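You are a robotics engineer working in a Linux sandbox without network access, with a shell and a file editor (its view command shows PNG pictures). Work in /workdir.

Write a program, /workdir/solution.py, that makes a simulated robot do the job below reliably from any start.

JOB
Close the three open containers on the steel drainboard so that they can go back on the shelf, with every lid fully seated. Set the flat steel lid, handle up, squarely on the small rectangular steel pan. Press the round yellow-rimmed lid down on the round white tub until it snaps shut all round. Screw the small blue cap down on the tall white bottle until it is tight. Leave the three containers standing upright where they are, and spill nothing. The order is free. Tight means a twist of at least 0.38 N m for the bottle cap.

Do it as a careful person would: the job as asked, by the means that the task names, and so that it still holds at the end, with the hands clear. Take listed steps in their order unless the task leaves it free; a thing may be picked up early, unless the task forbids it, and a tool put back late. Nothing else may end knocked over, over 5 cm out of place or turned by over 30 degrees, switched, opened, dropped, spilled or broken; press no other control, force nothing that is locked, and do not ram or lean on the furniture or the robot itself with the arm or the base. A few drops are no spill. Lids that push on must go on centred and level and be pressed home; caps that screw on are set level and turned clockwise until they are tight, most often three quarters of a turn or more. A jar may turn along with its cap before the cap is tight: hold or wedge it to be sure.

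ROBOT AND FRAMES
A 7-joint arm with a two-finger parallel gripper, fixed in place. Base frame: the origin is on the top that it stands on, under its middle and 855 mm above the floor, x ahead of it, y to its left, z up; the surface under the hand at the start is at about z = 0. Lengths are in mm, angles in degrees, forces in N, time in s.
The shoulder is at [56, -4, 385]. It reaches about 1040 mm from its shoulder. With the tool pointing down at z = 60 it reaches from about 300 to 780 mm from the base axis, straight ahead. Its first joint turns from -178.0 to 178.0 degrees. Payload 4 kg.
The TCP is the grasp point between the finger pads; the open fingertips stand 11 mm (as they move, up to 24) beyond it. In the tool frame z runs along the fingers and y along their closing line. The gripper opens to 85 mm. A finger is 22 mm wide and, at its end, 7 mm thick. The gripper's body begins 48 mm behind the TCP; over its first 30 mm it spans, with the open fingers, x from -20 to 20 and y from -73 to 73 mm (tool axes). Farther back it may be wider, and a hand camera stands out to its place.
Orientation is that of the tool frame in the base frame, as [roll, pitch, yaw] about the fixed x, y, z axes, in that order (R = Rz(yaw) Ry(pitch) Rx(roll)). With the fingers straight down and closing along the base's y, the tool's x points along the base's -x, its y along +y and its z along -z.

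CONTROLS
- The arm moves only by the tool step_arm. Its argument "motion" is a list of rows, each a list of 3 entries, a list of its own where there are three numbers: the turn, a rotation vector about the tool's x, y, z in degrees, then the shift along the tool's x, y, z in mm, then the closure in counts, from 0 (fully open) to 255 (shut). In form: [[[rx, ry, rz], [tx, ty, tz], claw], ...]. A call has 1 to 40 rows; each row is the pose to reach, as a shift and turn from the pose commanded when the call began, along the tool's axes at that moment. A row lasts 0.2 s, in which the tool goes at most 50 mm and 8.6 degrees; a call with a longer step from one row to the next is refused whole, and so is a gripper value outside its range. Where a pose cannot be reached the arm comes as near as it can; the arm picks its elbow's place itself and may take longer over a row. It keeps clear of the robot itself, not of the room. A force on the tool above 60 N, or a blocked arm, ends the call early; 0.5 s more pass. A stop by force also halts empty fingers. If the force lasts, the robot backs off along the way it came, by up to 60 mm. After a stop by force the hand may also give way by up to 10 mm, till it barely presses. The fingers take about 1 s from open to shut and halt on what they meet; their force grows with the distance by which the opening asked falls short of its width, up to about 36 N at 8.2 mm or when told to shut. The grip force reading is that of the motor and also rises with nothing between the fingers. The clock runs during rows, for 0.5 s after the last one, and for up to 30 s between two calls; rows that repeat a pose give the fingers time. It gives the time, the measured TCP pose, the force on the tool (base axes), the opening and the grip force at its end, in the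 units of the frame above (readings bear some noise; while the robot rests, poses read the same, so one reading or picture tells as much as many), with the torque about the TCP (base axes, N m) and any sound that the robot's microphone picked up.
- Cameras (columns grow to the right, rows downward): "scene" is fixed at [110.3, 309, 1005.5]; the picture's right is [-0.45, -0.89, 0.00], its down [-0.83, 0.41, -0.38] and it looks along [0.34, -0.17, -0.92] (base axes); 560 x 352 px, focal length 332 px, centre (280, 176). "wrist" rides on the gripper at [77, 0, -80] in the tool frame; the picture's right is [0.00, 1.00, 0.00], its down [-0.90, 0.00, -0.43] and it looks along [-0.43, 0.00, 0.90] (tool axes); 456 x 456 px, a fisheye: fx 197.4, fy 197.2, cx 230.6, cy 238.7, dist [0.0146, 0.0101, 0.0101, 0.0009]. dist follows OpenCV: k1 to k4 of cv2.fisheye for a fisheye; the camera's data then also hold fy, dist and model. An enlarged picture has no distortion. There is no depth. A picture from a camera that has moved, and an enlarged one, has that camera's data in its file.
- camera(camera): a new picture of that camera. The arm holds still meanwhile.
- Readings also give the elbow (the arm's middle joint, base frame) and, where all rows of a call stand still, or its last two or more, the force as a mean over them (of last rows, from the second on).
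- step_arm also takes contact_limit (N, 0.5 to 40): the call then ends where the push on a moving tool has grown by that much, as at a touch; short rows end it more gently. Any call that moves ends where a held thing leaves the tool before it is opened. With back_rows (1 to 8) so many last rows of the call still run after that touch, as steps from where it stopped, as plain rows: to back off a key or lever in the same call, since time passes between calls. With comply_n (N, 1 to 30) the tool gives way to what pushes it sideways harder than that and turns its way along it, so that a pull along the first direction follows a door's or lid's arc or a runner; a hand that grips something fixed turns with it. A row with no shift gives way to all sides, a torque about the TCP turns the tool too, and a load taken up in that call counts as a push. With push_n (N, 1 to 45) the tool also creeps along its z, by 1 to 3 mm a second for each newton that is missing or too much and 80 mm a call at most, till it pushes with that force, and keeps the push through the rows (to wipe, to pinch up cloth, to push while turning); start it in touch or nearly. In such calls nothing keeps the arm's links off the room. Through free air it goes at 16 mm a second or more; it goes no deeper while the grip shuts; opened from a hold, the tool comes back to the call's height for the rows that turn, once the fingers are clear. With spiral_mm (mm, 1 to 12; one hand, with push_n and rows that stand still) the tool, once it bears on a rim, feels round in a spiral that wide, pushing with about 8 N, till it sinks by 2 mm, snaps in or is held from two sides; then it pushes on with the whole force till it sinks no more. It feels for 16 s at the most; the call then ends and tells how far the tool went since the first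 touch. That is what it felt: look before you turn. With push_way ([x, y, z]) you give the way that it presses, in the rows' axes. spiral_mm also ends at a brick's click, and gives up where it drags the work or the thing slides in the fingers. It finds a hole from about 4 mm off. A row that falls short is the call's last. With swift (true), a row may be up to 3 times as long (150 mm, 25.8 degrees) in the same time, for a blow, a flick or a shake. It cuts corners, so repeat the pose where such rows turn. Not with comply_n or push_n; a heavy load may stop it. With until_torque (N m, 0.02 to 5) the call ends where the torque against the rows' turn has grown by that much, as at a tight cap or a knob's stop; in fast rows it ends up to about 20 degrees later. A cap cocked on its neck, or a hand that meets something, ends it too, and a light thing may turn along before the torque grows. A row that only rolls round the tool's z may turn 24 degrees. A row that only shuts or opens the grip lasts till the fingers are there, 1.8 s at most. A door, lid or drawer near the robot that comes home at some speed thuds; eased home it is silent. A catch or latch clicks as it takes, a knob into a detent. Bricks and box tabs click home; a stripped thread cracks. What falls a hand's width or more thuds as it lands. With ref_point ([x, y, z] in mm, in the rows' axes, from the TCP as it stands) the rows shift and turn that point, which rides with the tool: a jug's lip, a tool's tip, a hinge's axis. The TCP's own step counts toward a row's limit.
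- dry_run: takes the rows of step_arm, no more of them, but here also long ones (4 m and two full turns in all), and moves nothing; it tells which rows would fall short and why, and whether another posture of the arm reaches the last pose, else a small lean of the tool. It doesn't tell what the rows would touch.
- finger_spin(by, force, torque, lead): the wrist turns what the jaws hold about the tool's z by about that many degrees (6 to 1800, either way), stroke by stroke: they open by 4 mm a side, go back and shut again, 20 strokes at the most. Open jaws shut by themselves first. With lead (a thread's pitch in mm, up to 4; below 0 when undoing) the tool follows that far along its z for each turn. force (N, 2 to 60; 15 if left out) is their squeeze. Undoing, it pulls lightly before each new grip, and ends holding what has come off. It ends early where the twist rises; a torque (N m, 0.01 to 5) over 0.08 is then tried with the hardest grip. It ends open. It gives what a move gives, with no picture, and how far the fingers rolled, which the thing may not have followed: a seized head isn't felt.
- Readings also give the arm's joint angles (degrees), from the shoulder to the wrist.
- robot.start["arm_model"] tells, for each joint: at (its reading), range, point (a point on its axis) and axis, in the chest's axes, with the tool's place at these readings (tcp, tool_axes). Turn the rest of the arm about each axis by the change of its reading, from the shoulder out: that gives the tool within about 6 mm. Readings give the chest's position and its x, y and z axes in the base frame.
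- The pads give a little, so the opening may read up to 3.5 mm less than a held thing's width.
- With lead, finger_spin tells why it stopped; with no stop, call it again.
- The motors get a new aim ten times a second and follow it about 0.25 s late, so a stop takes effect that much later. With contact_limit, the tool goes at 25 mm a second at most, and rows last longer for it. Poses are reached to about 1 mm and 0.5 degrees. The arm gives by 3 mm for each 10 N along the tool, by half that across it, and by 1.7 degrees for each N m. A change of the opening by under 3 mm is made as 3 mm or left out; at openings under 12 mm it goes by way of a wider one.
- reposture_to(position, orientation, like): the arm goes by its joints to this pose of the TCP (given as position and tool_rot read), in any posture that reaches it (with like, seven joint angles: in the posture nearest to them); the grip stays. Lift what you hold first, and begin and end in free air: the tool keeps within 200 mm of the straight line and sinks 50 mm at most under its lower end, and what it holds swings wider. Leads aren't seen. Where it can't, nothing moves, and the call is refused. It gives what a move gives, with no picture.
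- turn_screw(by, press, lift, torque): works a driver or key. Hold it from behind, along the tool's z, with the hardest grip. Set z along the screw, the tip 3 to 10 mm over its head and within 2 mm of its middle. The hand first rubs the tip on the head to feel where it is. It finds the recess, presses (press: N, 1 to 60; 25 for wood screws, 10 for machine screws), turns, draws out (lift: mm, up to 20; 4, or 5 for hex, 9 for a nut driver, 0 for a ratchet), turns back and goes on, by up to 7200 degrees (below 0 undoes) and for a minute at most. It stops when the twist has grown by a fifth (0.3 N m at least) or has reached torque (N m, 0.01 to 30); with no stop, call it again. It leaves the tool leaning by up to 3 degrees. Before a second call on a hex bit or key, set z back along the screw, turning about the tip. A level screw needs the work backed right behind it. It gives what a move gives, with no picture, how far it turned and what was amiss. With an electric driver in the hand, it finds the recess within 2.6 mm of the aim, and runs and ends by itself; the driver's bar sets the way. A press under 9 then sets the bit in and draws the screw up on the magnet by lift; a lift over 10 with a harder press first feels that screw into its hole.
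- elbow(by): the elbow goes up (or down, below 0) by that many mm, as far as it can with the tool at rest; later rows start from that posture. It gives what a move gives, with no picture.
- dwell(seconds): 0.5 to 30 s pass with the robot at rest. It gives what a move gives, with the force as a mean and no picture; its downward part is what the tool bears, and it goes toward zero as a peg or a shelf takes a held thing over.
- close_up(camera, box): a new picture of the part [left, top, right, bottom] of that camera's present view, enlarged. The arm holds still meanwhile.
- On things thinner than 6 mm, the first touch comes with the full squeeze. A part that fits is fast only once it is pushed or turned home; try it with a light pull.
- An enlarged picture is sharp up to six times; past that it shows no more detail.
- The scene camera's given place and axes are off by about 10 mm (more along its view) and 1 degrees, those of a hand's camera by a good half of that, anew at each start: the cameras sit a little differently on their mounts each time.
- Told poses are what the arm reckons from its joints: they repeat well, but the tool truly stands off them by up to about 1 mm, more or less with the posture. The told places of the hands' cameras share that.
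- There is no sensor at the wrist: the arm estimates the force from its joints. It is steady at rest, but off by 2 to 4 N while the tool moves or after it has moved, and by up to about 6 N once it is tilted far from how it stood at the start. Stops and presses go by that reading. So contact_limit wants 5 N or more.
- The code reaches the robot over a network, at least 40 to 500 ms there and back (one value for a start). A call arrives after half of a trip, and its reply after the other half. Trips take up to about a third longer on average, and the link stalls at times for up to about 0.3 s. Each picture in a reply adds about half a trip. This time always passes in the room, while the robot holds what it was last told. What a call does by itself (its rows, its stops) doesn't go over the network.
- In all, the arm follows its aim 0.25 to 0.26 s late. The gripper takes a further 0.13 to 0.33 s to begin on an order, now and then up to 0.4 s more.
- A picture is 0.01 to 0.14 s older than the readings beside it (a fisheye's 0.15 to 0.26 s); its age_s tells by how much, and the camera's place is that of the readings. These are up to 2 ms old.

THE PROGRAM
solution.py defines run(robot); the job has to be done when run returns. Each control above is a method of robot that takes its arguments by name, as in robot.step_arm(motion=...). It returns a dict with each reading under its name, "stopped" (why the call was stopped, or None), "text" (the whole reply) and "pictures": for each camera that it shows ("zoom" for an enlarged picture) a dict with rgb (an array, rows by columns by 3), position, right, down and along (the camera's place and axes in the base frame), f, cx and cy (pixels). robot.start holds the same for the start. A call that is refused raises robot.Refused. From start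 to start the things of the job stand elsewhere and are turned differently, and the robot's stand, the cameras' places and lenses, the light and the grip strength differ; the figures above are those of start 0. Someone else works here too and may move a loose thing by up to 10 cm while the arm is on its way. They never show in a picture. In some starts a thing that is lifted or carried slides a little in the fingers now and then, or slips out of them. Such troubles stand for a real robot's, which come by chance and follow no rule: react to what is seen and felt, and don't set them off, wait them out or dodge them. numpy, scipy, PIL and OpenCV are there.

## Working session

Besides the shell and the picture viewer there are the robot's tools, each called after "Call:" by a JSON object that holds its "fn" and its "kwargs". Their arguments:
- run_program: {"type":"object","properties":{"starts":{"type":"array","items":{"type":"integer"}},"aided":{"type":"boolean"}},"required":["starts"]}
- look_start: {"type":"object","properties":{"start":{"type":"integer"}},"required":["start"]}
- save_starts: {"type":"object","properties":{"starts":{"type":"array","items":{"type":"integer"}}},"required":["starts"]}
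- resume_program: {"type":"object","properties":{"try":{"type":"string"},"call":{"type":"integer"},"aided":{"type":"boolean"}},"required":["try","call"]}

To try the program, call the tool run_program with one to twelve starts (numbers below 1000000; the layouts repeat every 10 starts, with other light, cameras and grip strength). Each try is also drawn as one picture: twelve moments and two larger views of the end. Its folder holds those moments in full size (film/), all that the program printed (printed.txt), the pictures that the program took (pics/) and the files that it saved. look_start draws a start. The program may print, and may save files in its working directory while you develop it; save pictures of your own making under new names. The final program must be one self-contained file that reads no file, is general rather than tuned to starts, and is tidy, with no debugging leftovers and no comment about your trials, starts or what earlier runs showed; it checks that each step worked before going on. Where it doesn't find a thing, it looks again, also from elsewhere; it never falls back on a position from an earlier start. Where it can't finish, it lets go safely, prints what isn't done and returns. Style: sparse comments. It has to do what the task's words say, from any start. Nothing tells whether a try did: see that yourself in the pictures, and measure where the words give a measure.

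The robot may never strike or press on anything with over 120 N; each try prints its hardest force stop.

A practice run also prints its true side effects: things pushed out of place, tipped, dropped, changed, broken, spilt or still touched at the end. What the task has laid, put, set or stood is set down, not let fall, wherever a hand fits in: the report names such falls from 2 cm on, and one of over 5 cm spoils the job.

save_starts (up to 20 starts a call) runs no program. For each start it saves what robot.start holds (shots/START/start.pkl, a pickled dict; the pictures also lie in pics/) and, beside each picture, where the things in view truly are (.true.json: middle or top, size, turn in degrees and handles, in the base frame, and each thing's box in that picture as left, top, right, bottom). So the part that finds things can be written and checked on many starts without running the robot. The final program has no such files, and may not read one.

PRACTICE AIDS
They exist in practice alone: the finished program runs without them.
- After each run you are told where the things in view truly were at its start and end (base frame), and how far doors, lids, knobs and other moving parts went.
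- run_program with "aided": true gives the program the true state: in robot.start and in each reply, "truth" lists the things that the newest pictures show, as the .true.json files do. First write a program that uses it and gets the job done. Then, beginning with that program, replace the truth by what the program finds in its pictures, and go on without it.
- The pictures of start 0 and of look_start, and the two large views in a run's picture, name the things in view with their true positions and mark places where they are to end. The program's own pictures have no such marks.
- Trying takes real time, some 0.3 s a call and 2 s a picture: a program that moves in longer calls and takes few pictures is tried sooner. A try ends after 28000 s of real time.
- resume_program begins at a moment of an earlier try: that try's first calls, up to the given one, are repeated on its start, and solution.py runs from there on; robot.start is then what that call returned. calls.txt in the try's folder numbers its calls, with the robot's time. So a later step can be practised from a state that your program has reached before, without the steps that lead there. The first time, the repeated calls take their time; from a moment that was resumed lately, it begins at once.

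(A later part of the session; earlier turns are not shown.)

```bash
cd /workdir && wc -l src/*.py && cat dev/build.sh && cat src/10_head.py src/50_arm.py
```

```text
   64 src/10_head.py
   65 src/20_kin.py
  233 src/30_view.py
   84 src/40_space.py
   62 src/45_things.py
  177 src/50_arm.py
  108 src/60_eyes.py
  209 src/70_scout.py
  473 src/80_jobs.py
 1475 total
#!/bin/bash
# dev/build.sh [aided]
cd /workdir
if [ "$1" = aided ]; then cat src/*.py dev/wrap.py > solution.py; else cat src/*.py | grep -v '# dev$' > solution.py; fi
python -c "import ast;ast.parse(open('solution.py').read())" && wc -l solution.py
"""Closes the steel pan, the soda tub and the detergent bottle on the drainboard."""
from contextlib import suppress
from dataclasses import dataclass, replace

import cv2
import numpy as np
from scipy.ndimage import gaussian_filter1d
from scipy.optimize import differential_evolution, least_squares
from scipy.signal import fftconvolve
from scipy.spatial.transform import Rotation

UP = np.array([0.0, 0.0, 1.0])
ALL_ROUND = np.arange(0, 360, 15)


class Trouble(Exception):
    """A step did not work out."""


class NoRoom(Trouble):
    """The arm cannot get there."""


def turn(axis, degrees):
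    return Rotation.from_euler(axis, degrees, degrees=True).as_matrix()


def heading(degrees):
    return turn("z", degrees)[:, 0]


def bearing(v):
    return float(np.degrees(np.arctan2(v[1], v[0])))


def wrap(degrees, period=360.0):
    return (degrees + period / 2) % period - period / 2


def at(xy, z):
    return np.array([xy[0], xy[1], z], float)


def apart(a, b):
    return float(np.hypot(a[0] - b[0], a[1] - b[1]))


def swing(start, end):
    """The least turn from one direction to another."""
    return Rotation.align_vectors([end], [start])[0].as_matrix()


def downward(yaw):
    """Fingers down; the hand camera lies opposite to the heading yaw."""
    return turn("z", yaw) @ np.diag([-1.0, 1.0, -1.0])


def sideways(yaw, side, pitch=0.0):
    """Fingers along the heading yaw, one above the other; side is the sign of the tool's y."""
    frame = turn("z", yaw) @ turn("y", pitch)
    y, z = side * frame[:, 2], frame[:, 0]
    return np.column_stack([np.cross(y, z), y, z])


NO_LOAD = np.zeros((0, 4))
WRIST_TORQUE = 12.5


def between(start, end, share):
    """Poses (positions, rotations) part of the way from start to end."""
    twist = Rotation.from_matrix(np.swapaxes(start[1], -1, -2) @ end[1]).as_rotvec()
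    return start[0] + (end[0] - start[0]) * share, start[1] @ Rotation.from_rotvec(twist * share).as_matrix()


def steps(start, end, step, twist):
    angle = np.degrees(Rotation.from_matrix(np.swapaxes(start[1], -1, -2) @ end[1]).magnitude())
    return max(1, int(np.ceil(max(np.max(np.linalg.norm(end[0] - start[0], axis=-1)) / step, np.max(angle) / twist))))


class Arm:
    """Moves the hand and keeps the newest readings."""

    def __init__(self, robot, space):
        self.robot, self.space = robot, space
        self.kinematics = Kinematics(robot.start)
        self.random = np.random.default_rng(0)
        self.opening, self.heard_snap = 85.0, False
        self.load, self.level_axis = NO_LOAD, None
        self.read(robot.start)

    def read(self, reply):
        self.position = np.array(reply["position"], float)
        self.rotation = turn("xyz", reply["tool_rot"])
        self.joints = np.array(reply["joint angles"], float)
        self.force = np.array(reply.get("mean force", reply["wrist_force"]), float)
        self.torque, self.width = np.array(reply["wrist_torque"], float), reply["width"]
        self.stopped = reply.get("stopped")
        self.heard_snap |= any(line.startswith("heard") and "snap" in line for line in reply["text"].splitlines())

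    def move(self, position=None, rotation=None, opening=None, step=35.0, twist=8.0, hold=1, **options):
        """Goes straight to the pose; tells whether it was stopped on the way."""
        if opening is not None:
            self.opening = opening
        claw = int(round(255 * (1 - self.opening / 85)))
        goal = (self.position if position is None else position, self.rotation if rotation is None else rotation)
        for _ in range(8):
            here = (self.position, self.rotation)
            count = steps(here, goal, step, twist)
            rows = []
            for k in ([*range(1, count + 1)] + [count] * hold)[:40]:
                place, frame = between(here, goal, k / count)
                rows.append([Rotation.from_matrix(here[1].T @ frame).as_rotvec(degrees=True).tolist(),
                             ((place - here[0]) @ here[1]).tolist(), claw])
            self.read(self.robot.step_arm(motion=rows, **options))
            if "left the tool" in str(self.stopped) and not len(self.load):
                continue
            if self.stopped or count <= 40:
                return bool(self.stopped)
        raise Trouble("the arm does not get to its aim")

    def go(self, position=None, rotation=None, opening=None, **options):
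        """A move through free air that has to arrive."""
        for _ in range(3):
            if self.move(position, rotation, opening, **options):
                raise Trouble(f"the arm was stopped: {self.stopped}")
            miss = 0 if position is None else np.linalg.norm(self.position - position)
            if miss < 0.6:
                break
        if miss > 3:
            raise Trouble("the arm did not reach its aim")

    def feel_to(self, position, **options):
        """Goes slowly to a place close to things."""
        self.go(position, contact_limit=10, **options)

    def touch(self, lowest):
        """Goes down till the hand meets something; tells whether it did."""
        start = self.position[2]
        for _ in range(2):
            met = self.move(at(self.position, lowest), step=1.0, contact_limit=5)
            if self.position[2] < start - 6:      # an earlier stop may come from the joints' friction
                break
        return met

    def rise(self, height):
        if self.position[2] < height - 5:
            self.move(at(self.position, height))

    def crowding(self, joints, hand, skip=()):
        """A cost for being near to things, and the least clearance."""
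        centres, radii, tool = self.kinematics.balls(joints, hand)
        gaps = self.space.gaps(centres, radii, skip)
        cost = (np.maximum(WANTED_GAP - gaps, 0) ** 2).sum(1) / 100 + self.space.trespass(centres, radii, skip) / 25
        if self.level_axis is not None:
            cost += 60 * (1 - tool[:, 2] @ self.level_axis)
        return cost, gaps.min(1)

    def plan(self, paths, bias=0.0, skip=(), opening=None, push=0.0):
        """Picks the best of some paths (lists of poses), and a posture to begin it in and push down with."""
        kinematics, tries = self.kinematics, max(24, 900 // len(paths))
        hand = hand_balls(self.opening if opening is None else opening)
        which = np.repeat(np.arange(len(paths)), tries)
        spread = np.resize([0] + [25, 60, 90] * (tries // 3), tries)[np.arange(len(which)) % tries, None]
        joints = np.clip(self.joints + spread * self.random.normal(size=(len(which), 7)), *kinematics.limits.T)
        legs = [tuple(np.array([path[k][part] for path in paths]) for part in (0, 1)) for k in range(len(paths[0]))]
        joints, usable = kinematics.inverse(joints, legs[0][0][which], legs[0][1][which], 30)
        first, worst = joints, np.zeros(len(which))
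        cost = np.abs(joints - self.joints).sum(1) / 40 + (np.zeros(len(paths)) + bias)[which]
        for start, end in zip(legs[:1] + legs, legs):
            count = steps(start, end, 30, 15)
            shape = (np.vstack([hand, self.load]), ()) if start is end else (hand, skip)
            for k in range(1, count + 1):
                which, joints, first, cost, worst = (a[usable] for a in (which, joints, first, cost, worst))
                if not len(which):
                    raise NoRoom("no room for the arm")
                positions, rotations = between(start, end, k / count)
                moved, usable = kinematics.inverse(joints, positions[which], rotations[which], 3)
                crowding, gap = self.crowding(moved, *shape)
                leeway = kinematics.leeway(moved)
                strain = np.maximum(push * kinematics.wrist_lever(moved) - WRIST_TORQUE, 0) if push else 0
                worst = np.maximum(worst, crowding + np.maximum(25 - leeway, 0) ** 2 / 15 + 12 * strain)
                cost += np.abs(moved - joints).sum(1) / 80
                usable &= (gap > -2) & (leeway > 3)
                joints = moved
        if not usable.any():
            raise NoRoom("no room for the arm")
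        best = np.argmin(np.where(usable, cost + worst, np.inf))
        return which[best], first[best]

    def route(self, goal):
        """Postures that lead clear of everything to the goal."""
        hand = np.vstack([hand_balls(self.opening), self.load])

        def along(knots, step):
            legs = np.diff(knots, axis=1)
            postures = knots[:, :3, None] + legs[:, :, None] * np.linspace(0, 1, int(np.abs(legs).max() / step) + 3)[:, None]
            crowding, gap = (a.reshape(len(knots), 3, -1) for a in self.crowding(postures.reshape(-1, 7), hand))
            return (np.linalg.norm(legs, axis=2) * (1 + crowding.mean(2) / 4)).sum(1), crowding.max((1, 2)), gap.min((1, 2))

        allowed = min(12, self.crowding(np.array([self.joints, goal]), hand)[1].min() - 3)
        best = mean = self.joints + (goal - self.joints) * np.array([[1 / 3], [2 / 3]])
        spread = np.full((2, 7), 3 + np.abs(goal - self.joints).max() / 5)
        for attempt in range(32):
            vias = np.clip(mean + spread * self.random.normal(size=(60, 2, 7)), *self.kinematics.limits.T)
            vias[0] = best
            knots = np.concatenate([np.tile(self.joints, (60, 1, 1)), vias, np.tile(goal, (60, 1, 1))], 1)
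            cost, _, gap = along(knots, 9)
            order = np.argsort(cost + (gap < allowed) * (300 - 5 * gap))
            best, mean, spread = vias[order[0]], vias[order[:8]].mean(0), vias[order[:8]].std(0) + 2
            _, worst, gap = along(knots[order[:1]], 1.5)
            if gap[0] >= allowed and (attempt >= 6 or worst[0] < 1):
                return knots[order[0]]
            if attempt % 8 == 7:
                spread += 30
        raise NoRoom("no free way for the arm")

    def travel(self, paths, **options):
        """Goes to the first pose of the best path and returns that path's index."""
        for _ in range(4):
            index, goal = self.plan(paths, **options)
            knots, hops = self.route(goal), []
            if np.abs(np.diff(knots, 2, axis=0)).max() < 1e-6:
                knots = knots[[0, -1]]
            for start, end in zip(knots, knots[1:]):
                hops += list(np.linspace(start, end, int(np.abs(end - start).max() / 35) + 2)[1:])
            if all(self.reposture(joints) for joints in hops):
                self.go(*paths[index][0])
                return index
        raise NoRoom("the arm does not take the planned posture")

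    def reposture(self, joints):
        """Tells whether the arm came near to these joint angles."""
        position, rotation = (part[0] for part in self.kinematics.forward(joints[None])[:2])
        angles = Rotation.from_matrix(rotation).as_euler("xyz", degrees=True)
        try:
            self.read(self.robot.reposture_to(position=position.tolist(), orientation=angles.tolist(), like=joints.tolist()))
        except self.robot.Refused:
            self.move(position, rotation)
        if self.stopped:
            raise Trouble(f"the arm was stopped: {self.stopped}")
        return np.abs(self.joints - joints).max() < 20
```

```bash
cd /workdir && cat src/80_jobs.py
```

```text
# Heights of the TCP (mm) and the width between the pads at each grip.
CAP_GRIP, CAP_WIDTH = 25.0, 44.5
HANDLE_GRIP, HANDLE_WIDTH = 31.0, 7.6
RIM_GRIP, RIM_WIDTH = 5.5, 9.2
FINGERTIP = 24.4
LID_AHEAD = 58.4          # from the TCP to the middle of the pinched lid, at the least
LID_INSIDE = 16.0         # from the basin's edge to the middle of the lid, ready for the pinch
DRAG_SHARE = 0.9          # how far the lid follows the fingertips that drag it
LAY_TILT, LAY_HEIGHT, LAY_BEYOND = 11.0, 110.5, 7.0
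LID_TOUCH = 136.4         # height of the TCP with the shut fingers on the tub's lid
SIDE_STIFFNESS = 2.5      # of the arm, N/mm
CAP_SET, CAP_DOWN = 226.0, 241.0      # the cap's underside when set on, and its top when screwed down
PRESS_FORCE, LEAST_PRESS = 53.0, 42.0     # each newton holds the bottle by about 0.01 N m
# How far a held thing may shift (mm) and tilt (degrees) along and about the tool's axes.
LID_PLAY, CAP_PLAY = np.array([12, 2, 12, 45, 0, 1]), np.array([10, 1, 12, 0, 0, 0])
PLATE_BALLS = np.array([(x, y, 33, 35) for x in (-58, 0, 58) for y in (-52, 0, 52)], float)


def cap_grip(place, foot, upright, lean, back=0.0):
    """The pose that holds the cap with its underside at that height, or lies so far back from it."""
    tool = upright @ turn("y", lean)
    return at(place, foot + 9 + abs(lean) / 10) - (CAP_GRIP - 9 + back) * tool[:, 2], tool


def cap_press(top, yaw, above):
    """The pose, with the hand nearly level, that lays both fingertips on the rim of the cap's top."""
    tool = downward(yaw) @ turn("y", 82)
    return top + above * UP - tool @ (-11, 0, 23), tool


class Worker:
    """Does the three jobs. Each can be begun again wherever it broke off."""

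    def __init__(self, robot):
        self.things = make_things()
        self.lid, self.cap, self.tub, self.pan, self.plate, self.bottle = self.things
        self.space = Space(self.things)
        self.arm = Arm(robot, self.space)
        self.eyes = Eyes(robot, self.arm)
        self.scout = Scout(self.arm, self.eyes, self.bottle)
        self.held, self.way_in, self.grasp, self.cap_down = None, None, None, False

    def attempt(self, job):
        for _ in range(6):
            try:
                self.clear_hand()
                if not self.space.charted:
                    self.scout.take_stock(self.lid)
                job()
                return True
            except (Trouble, self.arm.robot.Refused) as trouble:
                print(f"Trouble: {trouble}")
                with suppress(Trouble, self.arm.robot.Refused):
                    self.clear_hand()
                self.space.charted = False
        return False

    def grip(self, thing, width, balls, way_in):
        arm = self.arm
        arm.move(opening=0, hold=2)
        if abs(arm.width - width) > 3:
            arm.move(opening=width + 20, hold=2)
            raise self.scout.lost(thing)
        self.held, self.way_in = (thing, width), way_in
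        thing.taken_for = {self.lid: self.tub, self.cap: self.bottle, self.plate: self.pan}[thing]
        base, axis = (thing.summit, -UP) if thing.upside_down else (at(thing.pose, thing.foot), UP)
        self.grasp = (base - arm.position) @ arm.rotation, axis @ arm.rotation
        arm.load, arm.level_axis = np.array(balls, float), self.grasp[1]
        self.space.things.remove(thing)

    def check_grip(self):
        thing, width = self.held
        if abs(self.arm.width - width) > 3:
            raise Trouble(f"the {thing.name} has slipped out")

    def aim(self, place, axis, play):
        """The pose that has the held thing's base and axis there, by how it now sits in the fingers."""
        self.check_grip()
        base, own = self.eyes.in_hand(self.held[0], *self.grasp, play)
        tool = swing(self.arm.rotation @ own, axis) @ self.arm.rotation
        return place - tool @ base, tool

    def hand_over(self, position):
        """The held thing was let go with the TCP at this position; it lies on its container if it was over that."""
        arm, thing = self.arm, self.held[0]
        container, thing.on = thing.taken_for, None
        if apart(position + arm.rotation @ self.grasp[0], container.pose) < container.radius:
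            thing.on, thing.pose = container, container.pose
        self.held, arm.load, arm.level_axis = None, NO_LOAD, None
        self.space.things = list(self.things)

    def clear_hand(self):
        """Sets a held thing back where it was taken, and withdraws."""
        arm = self.arm
        if self.held and abs(arm.width - self.held[1]) < 3:
            arm.rise(arm.position[2] + 40)
            arm.travel([self.way_in])
            for place, tool in self.way_in[1:]:
                if arm.move(place, tool, contact_limit=8):
                    arm.move(opening=self.held[1] + 8, hold=2)      # so that what hangs askew can settle
                    arm.move(place, tool, contact_limit=8)
        if self.held:
            arm.move(opening=self.held[1] + 20, hold=2)
            self.hand_over(arm.position)
        if arm.position[2] < 290:
            arm.move(arm.position - 45 * arm.rotation[:, 2], step=8)
            arm.rise(290)

    # The tub

    def close_tub(self):
        if not self.lid.on:
            self.scout.find(self.tub)
            self.slide_lid_over_edge()
            self.pinch_lid()
            self.lay_lid()
        self.press_lid()

    def pinch_paths(self, middle):
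        """Ways to take the overhanging lid as deeply as the basin's wall allows, and what each lacks in depth."""
        inside, paths, lacks = self.space.to_room(at(middle, 0))[1], [], []
        for slant in range(-40, 41, 10):
            (square, askew, _), yaw = np.abs(heading(slant)), self.space.room[2] + 90 + slant
            ahead = max(LID_AHEAD, FINGERTIP + (inside + 5 + 11 * askew) / square)
            grip = at(middle, RIM_GRIP) - ahead * heading(yaw)
            back = grip - 45 * heading(yaw)
            paths += [[(place, sideways(yaw, side)) for place in (at(back, 170), back, grip, at(grip, 170))] for side in (1, -1)]
            lacks += [ahead - LID_AHEAD] * 2
        return paths, np.array(lacks)

    def place_at_edge(self):
        """Where the lid should overhang the basin: near, with a free way there and room for the pinch."""
        lid, space = self.lid, self.space
        x = space.to_room(lid.summit)[0]
        places = [space.to_base((spot, LID_INSIDE, 0)) for spot in (x, *range(-440, -199, 40))]
        paths, bias = [], []
        for place in places:
            pinches, lacks = self.pinch_paths(place)
            gaps = post_gaps(np.linspace(lid.summit, place, 12), space.posts([lid])).min(1) - lid.radius
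            paths += pinches
            bias += list(3 * lacks + apart(place, lid.pose) / 12 + 10 * max(0, min(gaps[0], 12) - gaps.min()))
        return places[self.arm.plan(paths, np.array(bias), [lid], 40)[0] * len(places) // len(paths)]

    def slide_lid_over_edge(self):
        """The lid is too wide for the jaws and too flat to get under, so it is slid till it overhangs."""
        arm, lid, level = self.arm, self.lid, self.lid.top + FINGERTIP
        goal = self.place_at_edge()
        arm.move(opening=0)

        def paths():
            return [path + [(at(goal, z), path[0][1]) for z in (level, 60)] for path in descents(lid, (level,))]

        for _ in range(8):
            path = self.scout.approach(lid, paths, skip=[lid])
            along, inside, _ = self.space.to_room(at(lid.pose, 0)) - self.space.to_room(goal)
            if -6 < inside < 3.5 and abs(along) < 20:
                lid.upside_down = self.eyes.shows_underside(lid)
                return
            way, left = heading(bearing(goal - lid.pose)), apart(goal, lid.pose)
            stroke = min(left / DRAG_SHARE + 2, left + LID_INSIDE - 8, 150)
            arm.go(*path[1])
            arm.feel_to(at(lid.pose - (8 + stroke / 10) * way, level + 12))
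            self.scout.confirm(lid)
            if not arm.touch(FINGERTIP + 1):
                raise Trouble("the fingers missed the yellow lid")
            arm.move(arm.position - 3 * UP, step=2)
            arm.move(arm.position + stroke * way, step=8)
            arm.move(arm.position + 20 * UP, step=5)
            arm.rise(150)
            lid.pose = lid.pose + DRAG_SHARE * stroke * way
        raise Trouble("the yellow lid does not slide to the edge")

    def pinch_lid(self):
        arm, lid = self.arm, self.lid
        arm.move(opening=40)
        paths, lacks = self.pinch_paths(lid.pose)
        path = paths[arm.travel(paths, bias=3 * lacks, skip=[lid])]
        self.scout.confirm(lid, 10)
        arm.feel_to(path[1][0])
        arm.feel_to(path[2][0], step=6)
        self.grip(lid, RIM_WIDTH, [(0, 0, LID_AHEAD, 60)], path[:1:-1])
        arm.feel_to(at(arm.position, 15))
        arm.feel_to(at(arm.position + 45 * heading(self.space.room[2] + 90), 55))
        arm.go(at(arm.position, 150), step=15)
        self.check_grip()

    def lay_lid(self):
        """The far side of the lid is hooked over the rim; the near side drops on as the fingers draw back."""
        arm, tub = self.arm, self.tub
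        side = np.sign(self.grasp[1][1])
        for _ in range(3):
            paths = []
            for yaw in ALL_ROUND:
                tool, back = sideways(yaw, side, LAY_TILT - 3), -45 * heading(yaw)
                low = at(tub.pose, LAY_HEIGHT + 18) - LID_AHEAD * heading(yaw)
                paths.append([(place, tool) for place in (at(low, 230), low, low + back, at(low + back, 200))])
            yaw = ALL_ROUND[arm.travel(paths, skip=[tub], opening=16)]
            self.check_grip()
            with suppress(Trouble):
                self.scout.confirm(tub, 10)
                break
            self.scout.find(tub)
        else:
            raise Trouble("the tub is not to be seen under the lid")
        axis = turn("z", yaw) @ turn("y", LAY_TILT) @ UP
        for above in (45, 17):
            place, tool = self.aim(at(tub.pose + LAY_BEYOND * heading(yaw), LAY_HEIGHT), axis, LID_PLAY)
            arm.feel_to(place + above * UP, rotation=tool)
        arm.move(place, step=2, contact_limit=6)
        arm.move(arm.position - (LAY_BEYOND + 2) * heading(yaw), step=1.5)
        self.check_grip()
        arm.move(opening=16, hold=3)
        arm.heard_snap = False
        arm.move(arm.position - 49 * arm.rotation[:, 2], step=50, hold=2)      # briskly, or the tub is dragged along
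        arm.move(opening=0)
        if arm.width > RIM_WIDTH / 2:
            raise Trouble("the yellow lid stays between the fingers")
        self.hand_over(place)
        self.lid.upside_down = False
        arm.rise(200)

    def press_lid(self):
        """Feels whether the lid lies level, rubs it towards its high side if not, and presses it home."""
        arm, lid = self.arm, self.lid
        ring = 42 * np.array([heading(angle) for angle in (0, 120, 240)])
        arm.move(opening=0)

        def paths():
            return [path + [(path[-1][0] + size * spot, path[-1][1]) for spot in ring]
                    for size in (1, 0.5) for path in descents(lid, (LID_TOUCH,), ALL_ROUND[::2])]

        for rub in range(7, 19, 2):
            path = self.scout.approach(lid, paths, np.repeat((0, 60), len(paths()) // 2), skip=[lid, self.tub])
            middle, *spots = (place for place, _ in path[2:])
            arm.go(*path[1])
            arm.go(middle + 30 * UP)
            slope = np.array([self.feel_lid(spot) for spot in spots]) @ ring / 63
            print("slope", slope)  # dev
            if np.linalg.norm(slope) > 1:
                way = heading(bearing(slope))
                self.feel_lid(middle - 20 * way)
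                arm.move(arm.position + 14 * way, step=2, push_n=rub)
            elif self.press_all_round(middle, spots):
                return
            arm.move(arm.position + 40 * UP, step=10)
        raise Trouble("the yellow lid does not snap shut")

    def feel_lid(self, spot):
        """Sets the fingertips on the tub's lid at this spot and gives their height."""
        arm = self.arm
        arm.rise(LID_TOUCH + 14)
        arm.feel_to(at(spot, LID_TOUCH + 12))
        if not arm.touch(LID_TOUCH - 10):
            raise Trouble("the fingers missed the yellow lid")
        return arm.position[2]

    def press_all_round(self, middle, spots):
        """Tells whether the lid has snapped and lies equally low all round."""
        arm, heights = self.arm, []
        self.feel_lid(middle)
        light = arm.force
        arm.move(hold=7, push_n=35)
        stroke = at(arm.force - light, 0) / SIDE_STIFFNESS - 10 * UP      # a slanting push would tip the tub
        arm.move(arm.position + 12 * UP, step=3)
        for spot in spots:
            self.feel_lid(spot)
            p0 = arm.position  # dev
            arm.move(arm.position + stroke, step=3, hold=2)
            print("  press", p0, stroke, arm.position - p0, arm.force)  # dev
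            heights.append(arm.position[2])
            arm.move(arm.position - stroke, step=3)
        print("tub", arm.heard_snap, np.round(heights, 1) - FINGERTIP)  # dev
        arm.rise(LID_TOUCH + 14)
        return arm.heard_snap and np.ptp(heights) < 1.5

    # The pan

    def close_pan(self):
        arm, plate, pan = self.arm, self.plate, self.pan
        if not plate.on:
            self.scout.find(pan)
        self.take_plate()
        self.lift_plate()
        path = self.scout.approach(pan, self.ways_to_pan, strictness=0.5, wary=False, skip=[pan], opening=30)
        self.check_grip()
        if abs(self.eyes.roll_in_hand(plate)) > 12:
            raise Trouble("the steel lid hangs askew")
        arm.go(*path[1], step=20)
        self.set_plate(*path[2])
        self.scout.find(plate)
        print("plate", plate.pose - pan.pose)  # dev
        if apart(plate.pose, pan.pose) > 2.5 or abs(wrap(plate.pose[2] - pan.pose[2], 180)) > 2:
            raise Trouble("the steel lid does not sit squarely")

    def ways_to_pan(self):
        """The held lid hides what is under it, so these paths begin beside the pan."""
        pan, paths = self.pan, []
        for distance in (160, 200, 300):
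            for yaw in pan.pose[2] + ALL_ROUND:
                place, tool = overlook(pan, yaw, distance, 0.4 * distance - 20)
                square = downward(yaw - wrap(yaw - pan.pose[2], 180))
                paths.append([(place, tool)] + [(at(pan.pose, z), square) for z in (place[2], pan.seat + HANDLE_GRIP + 32)])
        return paths

    def take_plate(self):
        arm, plate = self.arm, self.plate
        height = plate.foot + HANDLE_GRIP
        arm.move(opening=40)
        path = self.scout.approach(plate, lambda: descents(plate, (height + 30, height), plate.pose[2] + np.array([0, 180])), skip=[plate, plate.on])
        arm.go(*path[1])
        arm.feel_to(path[2][0])
        self.scout.confirm(plate)
        arm.feel_to(path[3][0])
        self.grip(plate, HANDLE_WIDTH, PLATE_BALLS, path[1:])

    def lift_plate(self):
        """Draws the lid out from under what may overhang it before it goes up."""
        arm, space = self.arm, self.space
        rim = np.array([(point.real, point.imag, 20) for point in self.plate.fine[0].points]) @ arm.rotation.T
        shifts = np.array([size * heading(angle) for size in (0, 15, 30, 45) for angle in ALL_ROUND])
        points = arm.position + rim + shifts[:, None]
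        gaps = np.dstack([box_gaps(points, STAND[None]), box_gaps(space.to_room(points), FURNITURE),
                          post_gaps(points, space.posts())]).min(1)
        shift = shifts[np.argmin((np.maximum(12 - gaps, 0) ** 2).sum(1) + np.linalg.norm(shifts, axis=1))]
        arm.feel_to(arm.position + 10 * UP)
        arm.feel_to(arm.position + shift + 5 * UP)
        arm.go(arm.position + 95 * UP, step=15)
        self.check_grip()

    def set_plate(self, place, tool):
        arm = self.arm
        arm.feel_to(place, rotation=tool)
        if not arm.touch(self.pan.seat + HANDLE_GRIP - 10):
            raise Trouble("the steel lid does not meet the pan")
        self.check_grip()
        arm.move(opening=40, hold=2)
        self.hand_over(arm.position)
        arm.rise(180)

    # The bottle

    def close_bottle(self):
        if not self.cap.on:
            self.scout.find(self.bottle)
            self.set_cap(self.take_cap())
        if not self.cap_down:
            self.run_cap_down()
        self.tighten_cap()

    def take_cap(self):
        """Grips the cap, leaning away from a close neighbour if need be; gives the lean."""
        arm, cap, leans = self.arm, self.cap, (0, 25, -25)

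        def paths():
            return [[(place, tool)] + [cap_grip(cap.pose, 0, tool, lean, back) for back in (place[2] - 25, 30, 0)]
                    for lean in leans for (place, tool), _ in descents(cap, ())]

        arm.move(opening=65)
        path = self.scout.approach(cap, paths, np.repeat(np.abs(leans), len(paths()) // 3), skip=[cap])
        arm.go(*path[1])
        arm.feel_to(path[2][0])
        self.scout.confirm(cap)
        arm.feel_to(path[3][0])
        self.grip(cap, CAP_WIDTH, [(0, 0, 16, 24)], path[1:])
        arm.feel_to(path[2][0])
        arm.go(*path[1], step=15)
        self.check_grip()
        return round(np.degrees(np.arcsin(path[3][1][2, 0])))

    def set_cap(self, lean):
        """Lets go only once the cap has sunk over the neck."""
        arm, bottle = self.arm, self.bottle

        def paths():
            views = [path[0] for path in descents(bottle, ())]
            return [[view] + [cap_grip(bottle.pose, z, view[1], lean) for z in (bottle.top + 20, CAP_SET)] for view in views]

        for aside in (0, 0, 3, -3):
            path = self.scout.approach(bottle, paths, skip=[bottle], opening=60)
            arm.go(*path[1], step=20)
            place, tool = self.aim(at(bottle.pose + aside * path[0][1][:, 0], CAP_SET), UP, CAP_PLAY)
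            arm.go(place + 20 * UP, tool, step=15)
            met = arm.touch(place[2] - 6)
            self.check_grip()
            print("set", met, arm.position - place)  # dev
            if met and arm.position[2] < place[2] + 4:
                arm.move(opening=60, hold=2)
                self.hand_over(arm.position)
                arm.move(arm.position + 35 * UP, step=8)
                return
            arm.go(place + 45 * UP, step=8)
        raise Trouble("the blue cap does not go onto the neck")

    def run_cap_down(self):
        """Turns the cap by its wall till it is on its seat."""
        arm, cap, stroke = self.arm, self.cap, 128
        height = cap.foot + CAP_GRIP - 2
        arm.move(opening=60)

        def paths():
            return [path + [(path[-1][0], path[-1][1] @ turn("z", stroke * share)) for share in (0.5, 1)]
                    for path in descents(cap, (height + 30, height))]

        path = self.scout.approach(cap, paths, skip=[cap, self.bottle])
        arm.go(*path[1])
        arm.go(*path[2], step=15)
        self.scout.confirm(cap)
        place, tool = path[3]
        arm.feel_to(place)
        for _ in range(2):
            arm.move(rotation=tool, twist=20)
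            arm.move(opening=0, hold=2)
            if abs(arm.width - CAP_WIDTH) > 2:
                arm.move(opening=60, hold=2)
                raise Trouble("the blue cap is not level on the neck")
            arm.move(hold=4, push_n=12)
            arm.move(rotation=arm.rotation @ turn("z", stroke), push_n=12, twist=20)
            print("stroke", arm.position - place, arm.torque, arm.width)  # dev
            arm.move(hold=4, push_n=1)
            arm.move(opening=60)
        arm.move(arm.position + 35 * UP, step=8)
        cap.pose, self.cap_down = at(arm.position, 0), True

    def tighten_cap(self):
        """The bottle is held by pressing it down on the board, through the fingertips that turn the cap."""
        arm, cap, stroke = self.arm, self.cap, 12
        arm.move(opening=35)
        self.scout.find(cap)
        top = at(cap.pose, CAP_DOWN)
        paths = [[cap_press(top, yaw - stroke * strokes, above) for strokes, above in ((0, 60), (0, 12), (0, 0), (4, 0), (4, 60))]
                 for yaw in ALL_ROUND]
        path = paths[arm.travel(paths, skip=[cap, self.bottle], push=PRESS_FORCE)]
        self.scout.confirm(cap)
        arm.feel_to(path[1][0])
        free, firm_strokes = arm.force, 0
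        met = arm.touch(path[2][0][2] - 6)
        print("flat touch", met, arm.position - path[2][0], free, arm.joints, 1000 * arm.kinematics.wrist_lever(arm.joints[None]))  # dev
        self.cap_down = met and arm.position[2] < path[2][0][2] + 2.2
        if self.cap_down:
            upright, pivot = arm.rotation[2], (top - arm.position) @ arm.rotation
            spin = Rotation.from_rotvec(-stroke * upright, degrees=True).as_matrix()
            for _ in range(4):
                if firm_strokes < 3 and self.bear_down(PRESS_FORCE, free, upright) > LEAST_PRESS:
                    arm.move(rotation=arm.rotation @ spin, hold=0, ref_point=pivot.tolist())
                    firm_strokes += (arm.force - free)[2] > LEAST_PRESS
                    print("swung", arm.force - free, arm.position - path[2][0], arm.width, arm.stopped)  # dev
            self.bear_down(0, free, upright)
        arm.move(arm.position + 60 * UP, step=8)
        if firm_strokes < 2:
            raise Trouble("the blue cap is not tight")

    def bear_down(self, force, free, upright):
        """Brings the push near to that force, as far as the wrist can, and keeps it straight; gives the push."""
        arm = self.arm
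        for _ in range(7):
            before = arm.force - free
            missing = force - max(arm.force[2], before[2])
            if abs(missing) < 3:
                break
            arm.move(arm.position + at(before / SIDE_STIFFNESS, 0) - np.clip(missing / 2.3, -6, 10) * arm.rotation @ upright, step=3)
            print("  push", arm.force - free, arm.position, arm.width)  # dev
            if abs((arm.force - free - before)[2]) < min(abs(missing) / 5, 3):
                break
        return (arm.force - free)[2]


def run(robot):
    worker = Worker(robot)
    jobs = {"the tub": worker.close_tub, "the pan": worker.close_pan, "the bottle": worker.close_bottle}
    undone = [name for name, job in jobs.items() if not worker.attempt(job)]
    with suppress(Trouble):
        worker.clear_hand()
    print(f"Not closed: {', '.join(undone)}." if undone else "All three containers are closed.")
```

```bash
cd /workdir && cat src/60_eyes.py src/70_scout.py src/45_things.py
```

```text
ROOM_OUTLINES = [
    lines([(-SINK_LENGTH, 0)], 0, weight=2),
    lines([(0, -SINK_WIDTH * 1j), (-SINK_WIDTH * 1j, -SINK_LENGTH - SINK_WIDTH * 1j),
           (-SINK_LENGTH - SINK_WIDTH * 1j, -SINK_LENGTH),
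           (-SINK_LENGTH - (SINK_WIDTH + SINK_DIVIDER) * 1j, -(SINK_WIDTH + SINK_DIVIDER) * 1j)], 0, weight=2),
    lines([(42 + 48j, 42 + 418j)], 125, tone=blueness),                                  # the poster
    lines([(32 + 48j, 52 + 48j), (52 + 418j, 32 + 418j)], 65, tone=blueness, weight=0.7),
    lines([(42 - 400j, 42 + 700j)], 145, signed=False),                                  # the upstands
    lines([(-SINK_LENGTH + 726j, 42 + 726j)], 210, signed=False),
]
STAND_BALLS = np.array([(x, y, 60, 85) for x in (-50, 60) for y in (-130, 0, 140)]
                       + [(60, 0, z, 60) for z in (150, 250, 330)]
                       + [(-55, 155, z, 40) for z in range(100, 900, 40)], float)


class Eyes:
    """Takes pictures and finds things in them."""

    def __init__(self, robot, arm):
        self.robot, self.arm, self.space = robot, arm, arm.space
        self.error = np.zeros(6)
        self.lens = robot.start["pictures"]["wrist"]
        self.offset = (self.lens["position"] - arm.position) @ arm.rotation
        self.axes = {key: self.lens[key] @ arm.rotation for key in ("right", "down", "along")}

    def on_hand(self, picture):
        """The picture as seen from where the hand is now."""
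        pose = {key: self.arm.rotation @ axis for key, axis in self.axes.items()}
        pose["position"] = self.arm.position + self.arm.rotation @ self.offset
        return View({**picture, **pose}).mount(self.error)

    def look(self, camera="wrist"):
        """A wide picture with the robot masked out."""
        picture = self.robot.camera(camera=camera)["pictures"][camera]
        view = self.on_hand(picture) if camera == "wrist" else View(picture)
        hand = np.vstack([hand_balls(self.arm.width), self.arm.load])
        centres, radii, _ = self.arm.kinematics.balls(self.arm.joints[None], hand)
        return view.hide(centres[0], radii + 6).hide(STAND_BALLS[:, :3], STAND_BALLS[:, 3])

    def close_up(self, point, radius):
        """An enlarged picture of the ball around this point."""
        wide = self.on_hand(self.lens)
        half = wide.focal[0] * np.arctan(radius / np.linalg.norm(point - wide.place))
        middle = np.clip(wide.project(point), half, len(wide.rgb) - half)
        reply = self.robot.close_up(camera="wrist", box=[int(v) for v in (*(middle - half), *(middle + half))])
        return self.on_hand(reply["pictures"]["zoom"])

    def in_hand(self, thing, base, axis, play):
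        """The base and axis (tool frame) of a held round thing, which may have slid and tilted by its play."""
        arm, outline = self.arm, thing.fine[0]
        rims = [(point.real, point.imag, z) for point in outline.points[::2] for z in (0, outline.z)]
        pads = np.array([0, 0, base[2] - thing.radius])
        rims = base - pads + rims @ swing(UP, axis).T
        clarity = silhouette(self.close_up(arm.position + arm.rotation @ base, 1.6 * thing.radius), outline.tone)

        def moved(shares):
            return pads + shares[:3] * play[:3], Rotation.from_rotvec(shares[3:] * play[3:], degrees=True).as_matrix()

        def cost(shares):
            pivot, tilt = moved(shares)
            return 0.02 * shares @ shares - clarity(arm.position + (pivot + rims @ tilt.T) @ arm.rotation.T)

        best = differential_evolution(cost, [(-1, 1)] * 6, popsize=20, tol=0.003, polish=False, seed=0, x0=np.zeros(6))
        if best.fun > -0.15 or np.abs(best.x[[0, 2]]).max() > 0.93:
            raise Trouble(f"the {thing.name} is out of place between the fingers")
        pivot, tilt = moved(best.x)
        return pivot + tilt @ (base - pads), tilt @ axis

    def roll_in_hand(self, plate):
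        """How far the held steel lid has rolled about the rod of its handle."""
        rod, along = self.arm.position, self.arm.rotation[:, 0]
        view, scores = self.close_up(rod, 130), {}
        place, axes = view.place, view.axes
        for roll in range(-42, 43, 6):
            spin = Rotation.from_rotvec(roll * along, degrees=True).as_matrix()
            view.place, view.axes = rod + spin @ (place - rod), spin @ axes
            scores[roll] = max(match([view], [replace(plate.fine[0], z=rod[2] - below)], rod, 6, 1.5, [bearing(along)])[1]
                               for below in range(27, 52, 4))
        return max(scores, key=scores.get)

    def shows_underside(self, lid):
        """The yellow lid has a label on its top only."""
        spots = lid.summit + 20 * np.array([[heading(angle) for angle in ALL_ROUND]])
        return np.median(yellowness(self.close_up(lid.summit, 80).sample(spots)[0])) > 0.5

    def find_room(self, views):
        """The robot stands on the front part of the drainboard, facing the blue poster more or less."""
        def poster(angle):
            spots = (42 + 1j * np.linspace(70, 400, 7)) * np.exp(1j * np.radians(angle))
            return lambda places: 0.3 * np.mean([tinted(views, places + spot, 75, blueness, 0.35) for spot in spots], 0)

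        found = [match(views, ROOM_OUTLINES, turn("z", angle) @ (550, -350, 0), 360, 16, [angle], poster(angle))
                 for angle in range(-90, 91, 3)]
        self.space.room = max(found, key=lambda result: result[1])[0]
        self.refine_room(views)

    def refine_room(self, views):
        room = self.space.room
        self.space.room = match(views, ROOM_OUTLINES, room, 60, 5, room[2] + np.arange(-4, 4.1, 0.5))[0]

    def refine_edge(self, view):
        """Shifts the room so that the basin's edge lies where this view shows it."""
        points = view.cast(trace(view, lines([(-420, -160)], 0), self.space.room, 20), 0)
        if len(points) < 25:
            raise Trouble("the basin's edge is not to be seen")
        self.space.room[:2] = self.space.to_base((0, np.median(self.space.to_room(points)[:, 1]), 0))[:2]


# Place of the hand (room frame), yaw and lean for each view of the board.
SURVEY = [((-340, 520, 400), -20, 25), ((-340, 290, 400), 0, 25), ((-340, 60, 400), 20, 25),
          ((-260, 130, 330), 90, 0), ((-240, 370, 320), 90, 0), ((-260, 590, 320), 90, 0)]
# Change of yaw, sideways shift and least distance for each view of the calibration.
CALIBRATION = [(0, 0, 400), (0, 0, 220), (0, 130, 220), (120, -130, 220), (120, 0, 220), (240, 0, 220), (200, 0, 400)]
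CAMERA_OUT, CAMERA_BACK = 77.0, 80.0


def overlook(thing, yaw, distance, beyond=0.0, across=0.0):
    """The pose that has the hand camera at that distance above the thing, or somewhat aside of it."""
    return thing.summit + turn("z", yaw) @ (CAMERA_OUT + beyond, across, distance - CAMERA_BACK), downward(yaw)


def descents(thing, heights, yaws=ALL_ROUND):
    """Paths that begin with a view of the thing and come down on it through these heights."""
    views = [overlook(thing, yaw, distance) for distance in thing.ranges for yaw in yaws]
    return [[(place, tool)] + [(at(thing.pose, z), tool) for z in (place[2], *heights)] for place, tool in views]


class Scout:
    """Carries the hand camera about and keeps the poses of the things true."""

    def __init__(self, arm, eyes, bottle):
        self.arm, self.eyes, self.space, self.bottle = arm, eyes, arm.space, bottle
        self.views, self.misses, self.calibrated = [], [], False

    def take_stock(self, lid):
        """Makes sure of every thing from close by. The arm stays high till it has seen the bottle."""
        space, self.views = self.space, []
        if not self.calibrated:
            self.eyes.find_room(self.look_round())
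            self.survey()
            self.eyes.find_room(self.views)
            self.search(space.things)
        self.secure(self.bottle)
        space.charted = True
        others = [thing for thing in space.things if self.bottle not in (thing, thing.on)]
        if not self.calibrated:
            self.calibrate(lid)
            self.search(others)
        for thing in sorted(others, key=lambda thing: -thing.top):
            if not thing.on:
                with suppress(Trouble):
                    self.secure(thing)

    def secure(self, thing):
        """Finds the thing, or the lid that covers it; searches the board if it is missing."""
        for _ in range(5):
            if self.space.uppermost(thing).missing:
                self.search([self.space.uppermost(thing)])
            try:
                return self.find(self.space.uppermost(thing))
            except NoRoom:
                self.lost(self.space.uppermost(thing))
            except Trouble as trouble:
                print(f"Trouble: {trouble}")
        raise Trouble(f"the {thing.name} is not to be found")

    def look_round(self):
        """Views from the scene camera, and from the hand as it rolls round on the spot."""
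        arm, views = self.arm, [self.eyes.look("scene")]
        for roll in sorted((-120, 0, 120), key=lambda roll: abs(roll - arm.joints[6])):
            arm.reposture(np.r_[arm.joints[:6], roll])
            views.append(self.eyes.look())
        return views

    def survey(self):
        """Takes views of the whole board."""
        space, yaws = self.space, np.arange(-45, 46, 15)
        self.arm.rise(330)
        for place, yaw, lean in SURVEY:
            tools = [downward(space.room[2] + yaw + more) @ turn("y", -lean) for more in yaws]
            with suppress(Trouble):
                self.arm.travel([[(space.to_base(place), tool)] for tool in tools], bias=np.abs(yaws) / 4)
                self.views.append(self.eyes.look())
        if len(self.views) < 3:
            raise Trouble("too few views of the board")

    def search(self, things):
        """Looks for these things all over the board, but less where they were missed."""
        if not self.views:
            self.survey()
        for thing in things:
            thing.pose = None
        for thing in things:
            angles, found = np.arange(0, 180, 6) if thing.square else (0.0,), {}
            for support in {None, thing.taken_for}:
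                thing.on = support
                found[support] = match(self.views, thing.raised(thing.rough), self.space.to_base(BOARD_MIDDLE),
                                       BOARD_REACH, 5, angles, self.likelihood(thing, self.views, self.misses))
            thing.on = max(found, key=lambda support: found[support][1])
            thing.pose, thing.missing = found[thing.on][0], False

    def likelihood(self, thing, views=(), misses=()):
        def bonus(places):
            score = -2.0 * ~self.space.vacant(places, thing)
            score -= sum(0.25 * (np.abs(places - complex(*pose[:2])) < 40) for who, pose in misses if who is thing)
            if views and thing.body:
                score += pale_body(views, thing.body, places)
            if views and thing.fine[0].tone is yellowness:
                size = cells_across(2.4 * thing.radius, places)
                score += 4 * cv2.blur(tinted(views, places, thing.foot + thing.top, yellowness, 0.8), (size, size))
            return score
        return bonus

    def calibrate(self, lid):
        """Finds how the hand camera sits, from views all round the yellow lid."""
        yaw, views, edges = None, [], []
        for more, across, nearest in CALIBRATION:
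            yaws = ALL_ROUND if yaw is None else yaw + more + np.arange(-30, 31, 15)
            distances = np.arange(nearest, 401, 60)
            with suppress(NoRoom):
                paths = [[overlook(lid, a, distance, across=across)] for distance in distances for a in yaws]
                index = self.arm.travel(paths, bias=np.repeat(distances, len(yaws)) / 15)
                yaw = yaws[index] if yaw is None else yaw
                views.append(self.eyes.close_up(lid.summit, 100))
                gauge(views[-1], LID_RINGS, lid.pose, 40)
                pose, score = match(views[-1:], LID_RINGS, lid.pose, 40, 2)
                if score < lid.least_score:
                    raise self.lost(lid)
                lid.pose = pose
                edges += [(views[-1], outline, trace(views[-1], outline, pose, 5)) for outline in LID_RINGS]

        def misfit(guess):
            misses = [offsets_from(outline, (*guess[6:], 0), view.mount(guess[:6]).cast(pixels, outline.z))
                      for view, outline, pixels in edges]
            return np.r_[np.concatenate(misses), guess[:3] / 2, guess[3:6] * 5]

        result = least_squares(misfit, np.r_[np.zeros(6), lid.pose[:2]], loss="soft_l1")
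        if len(views) < 5 or np.abs(result.fun[:-6]).mean() > 0.6:
            raise Trouble("the views of the yellow lid do not agree")
        self.eyes.error = result.x[:6]
        self.eyes.refine_room([view.mount(self.eyes.error) for view in self.views])
        self.eyes.refine_edge(min(self.views, key=lambda view: self.space.to_room(view.place)[1]))
        self.calibrated = True

    def sight(self, thing, reach, strictness=1.0):
        """The thing's pose as seen from where the hand is, if it is within reach of the known one."""
        view = self.eyes.look() if reach > 40 else self.eyes.close_up(thing.summit, thing.span + 20)
        angles = (0.0,)
        if thing.square:
            near = np.arange(-9, 9.1, 1.5)
            angles = thing.pose[2] + (np.arange(-90, 90, 3) if reach > 40 else np.r_[near, near + 90])
        outlines = thing.raised(thing.fine)
        if not self.calibrated:
            gauge(view, outlines, thing.pose, reach)
        pose, score = match([view], outlines, thing.pose, reach, 1.5 + reach // 100, angles, self.likelihood(thing))
        pose, share = fit(view, outlines, pose)
        if min(score / thing.least_score, share / (0.45 if reach > 40 else 0.65)) > strictness * (0.75 if thing.on else 1):
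            return pose * (1, 1, thing.square)

    def approach(self, thing, make_paths, bias=0.0, strictness=1.0, wary=True, **options):
        """Goes to the start of the best path, looks at the thing from there and gives the path for its true pose."""
        missed, wary = [], wary and self.bottle not in (thing, thing.on)
        for _ in range(6):
            paths = make_paths()
            starts = np.array([path[0][0] for path in paths])
            shunned = sum(np.linalg.norm(starts - place, axis=1) < 90 for place in missed)
            index = self.arm.travel(paths, bias=bias + starts[:, 2] / 20 + 40 * shunned, **options)
            pose = self.sight(thing, 30, strictness)
            seen = pose is not None
            pose = pose if seen else self.sight(thing, 115, 0.7 * strictness)
            if pose is None:
                missed.append(starts[index])
                if len(missed) == 2:
                    break
                continue
            agrees = apart(pose, thing.pose) < 14 and abs(pose[2] - thing.pose[2]) < 12
            steady = agrees and seen
            if agrees and not seen:
                strictness *= 0.87
            if thing.on and apart(pose, thing.pose) > 30:
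                thing.on.pose = pose
            thing.pose = pose
            if steady and wary and self.bottle_strayed(paths[index]):
                wary = False
                self.find(self.bottle)
            elif steady:
                return make_paths()[index]
        raise self.lost(thing)

    def lost(self, thing):
        """Notes that the thing has to be searched for elsewhere."""
        self.misses.append((thing, thing.pose))
        thing.missing = True
        return Trouble(f"the {thing.name} is not where it was seen")

    def find(self, thing):
        self.approach(thing, lambda: [path[:1] for path in descents(thing, ())])

    def bottle_strayed(self, path):
        """Whether the bottle, which tips at a touch, seems to have been moved close to this path."""
        bottle, hand = self.bottle, hand_balls(self.arm.opening)
        gaps = [post_gaps(place + hand[:, :3] @ tool.T, [(*bottle.pose[:2], bottle.radius + MAY_STRAY, bottle.top)])
                - hand[:, 3:] for place, tool in path]
        if len(path) == 1 or np.min(gaps) > 0:
            return False
        views = [self.eyes.look()]
        there, around = (match(views, bottle.rough, bottle.pose, reach, 4, bonus=self.likelihood(bottle, views))[1]
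                         for reach in (16, 108))
        return around > there + 0.15

    def confirm(self, thing, within=6.0):
        """A last look from close by."""
        pose = self.sight(thing, 12, 0.4)
        if pose is None or apart(pose, thing.pose) > within:
            raise Trouble(f"the {thing.name} is no longer in its place")


LID_RINGS = [circle(58.2, 9.5, tone=yellowness), circle(48.2, 9.5, 1, tone=yellowness)]


@dataclass(eq=False)
class Thing:
    """A loose thing, with its looks from afar (rough) and from straight above (fine).

    Bulk (cylinders that hold it) and body (its white wall) are pairs of radius and height.
    """

    name: str
    radius: float
    top: float
    bulk: list
    rough: list
    fine: list
    least_score: float
    ranges: tuple
    body: tuple = ()
    square: bool = False
    seat: float = 0.0
    pose: np.ndarray = None
    on: object = None
    taken_for: object = None
    missing: bool = False
    upside_down: bool = False

    @property
    def foot(self):
        return self.on.seat if self.on else 0.0

    @property
    def summit(self):
        return at(self.pose, self.foot + self.top)

    @property
    def span(self):
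        return max(np.abs(outline.points).max() for outline in self.fine)

    def raised(self, outlines):
        return [replace(outline, z=outline.z + self.foot) for outline in outlines]


def make_things():
    """The things in the order in which they are looked for: the plainest to see come first."""
    lid = Thing("yellow lid", 59, 9.5, [(59, 10)], LID_RINGS[:1], LID_RINGS[:1], 0.35, (220, 280, 360))
    cap = Thing("blue cap", 22.5, 18, [(23, 18)], [circle(22.5, 12, tone=blueness)],
                [circle(22.2, 18, tone=blueness)], 0.35, (190, 250, 350))
    tub = Thing("tub", 55, 107, [(60, 112)], [circle(55, 107)], [circle(55.2, 107, signed=False)], 0.38,
                (210, 270, 330), body=((55, 105), (54, 90), (53, 70), (51, 40), (49, 15)), seat=101.5)
    rim = oblong((88, 81), 65, 20, signed=False)
    pan = Thing("pan", 81, 65, [(112, 68)], [rim, oblong((76.5, 69.5), 65, 14, signed=False)],
                [rim, oblong((77.5, 70.5), 65, 16, 1)], 0.3, (260, 320, 380), square=True, seat=65)
    plate = Thing("steel lid", 80, 3.5, [(40, 36)],
                  [oblong((87, 80), 3.5), lines([(-30 + 5j, 30 + 5j), (30 - 5j, -30 - 5j)], 28, weight=0.5)],
                  [oblong((87, 80), 3.5, signed=False)], 0.28, (240, 300, 360), square=True)
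    bottle = Thing("bottle", 40, 238, [(42, 205), (24, 242)], [circle(17, 238), circle(40, 170)],
                   [circle(16, 214, 1), circle(40, 172)], 0.38, (140, 170, 210), seat=224.5,
                   body=((17, 222), (29, 195), (40, 170), (40, 140), (40, 110), (40, 80), (40, 50), (40, 20)))
    return lid, cap, tub, pan, plate, bottle
```

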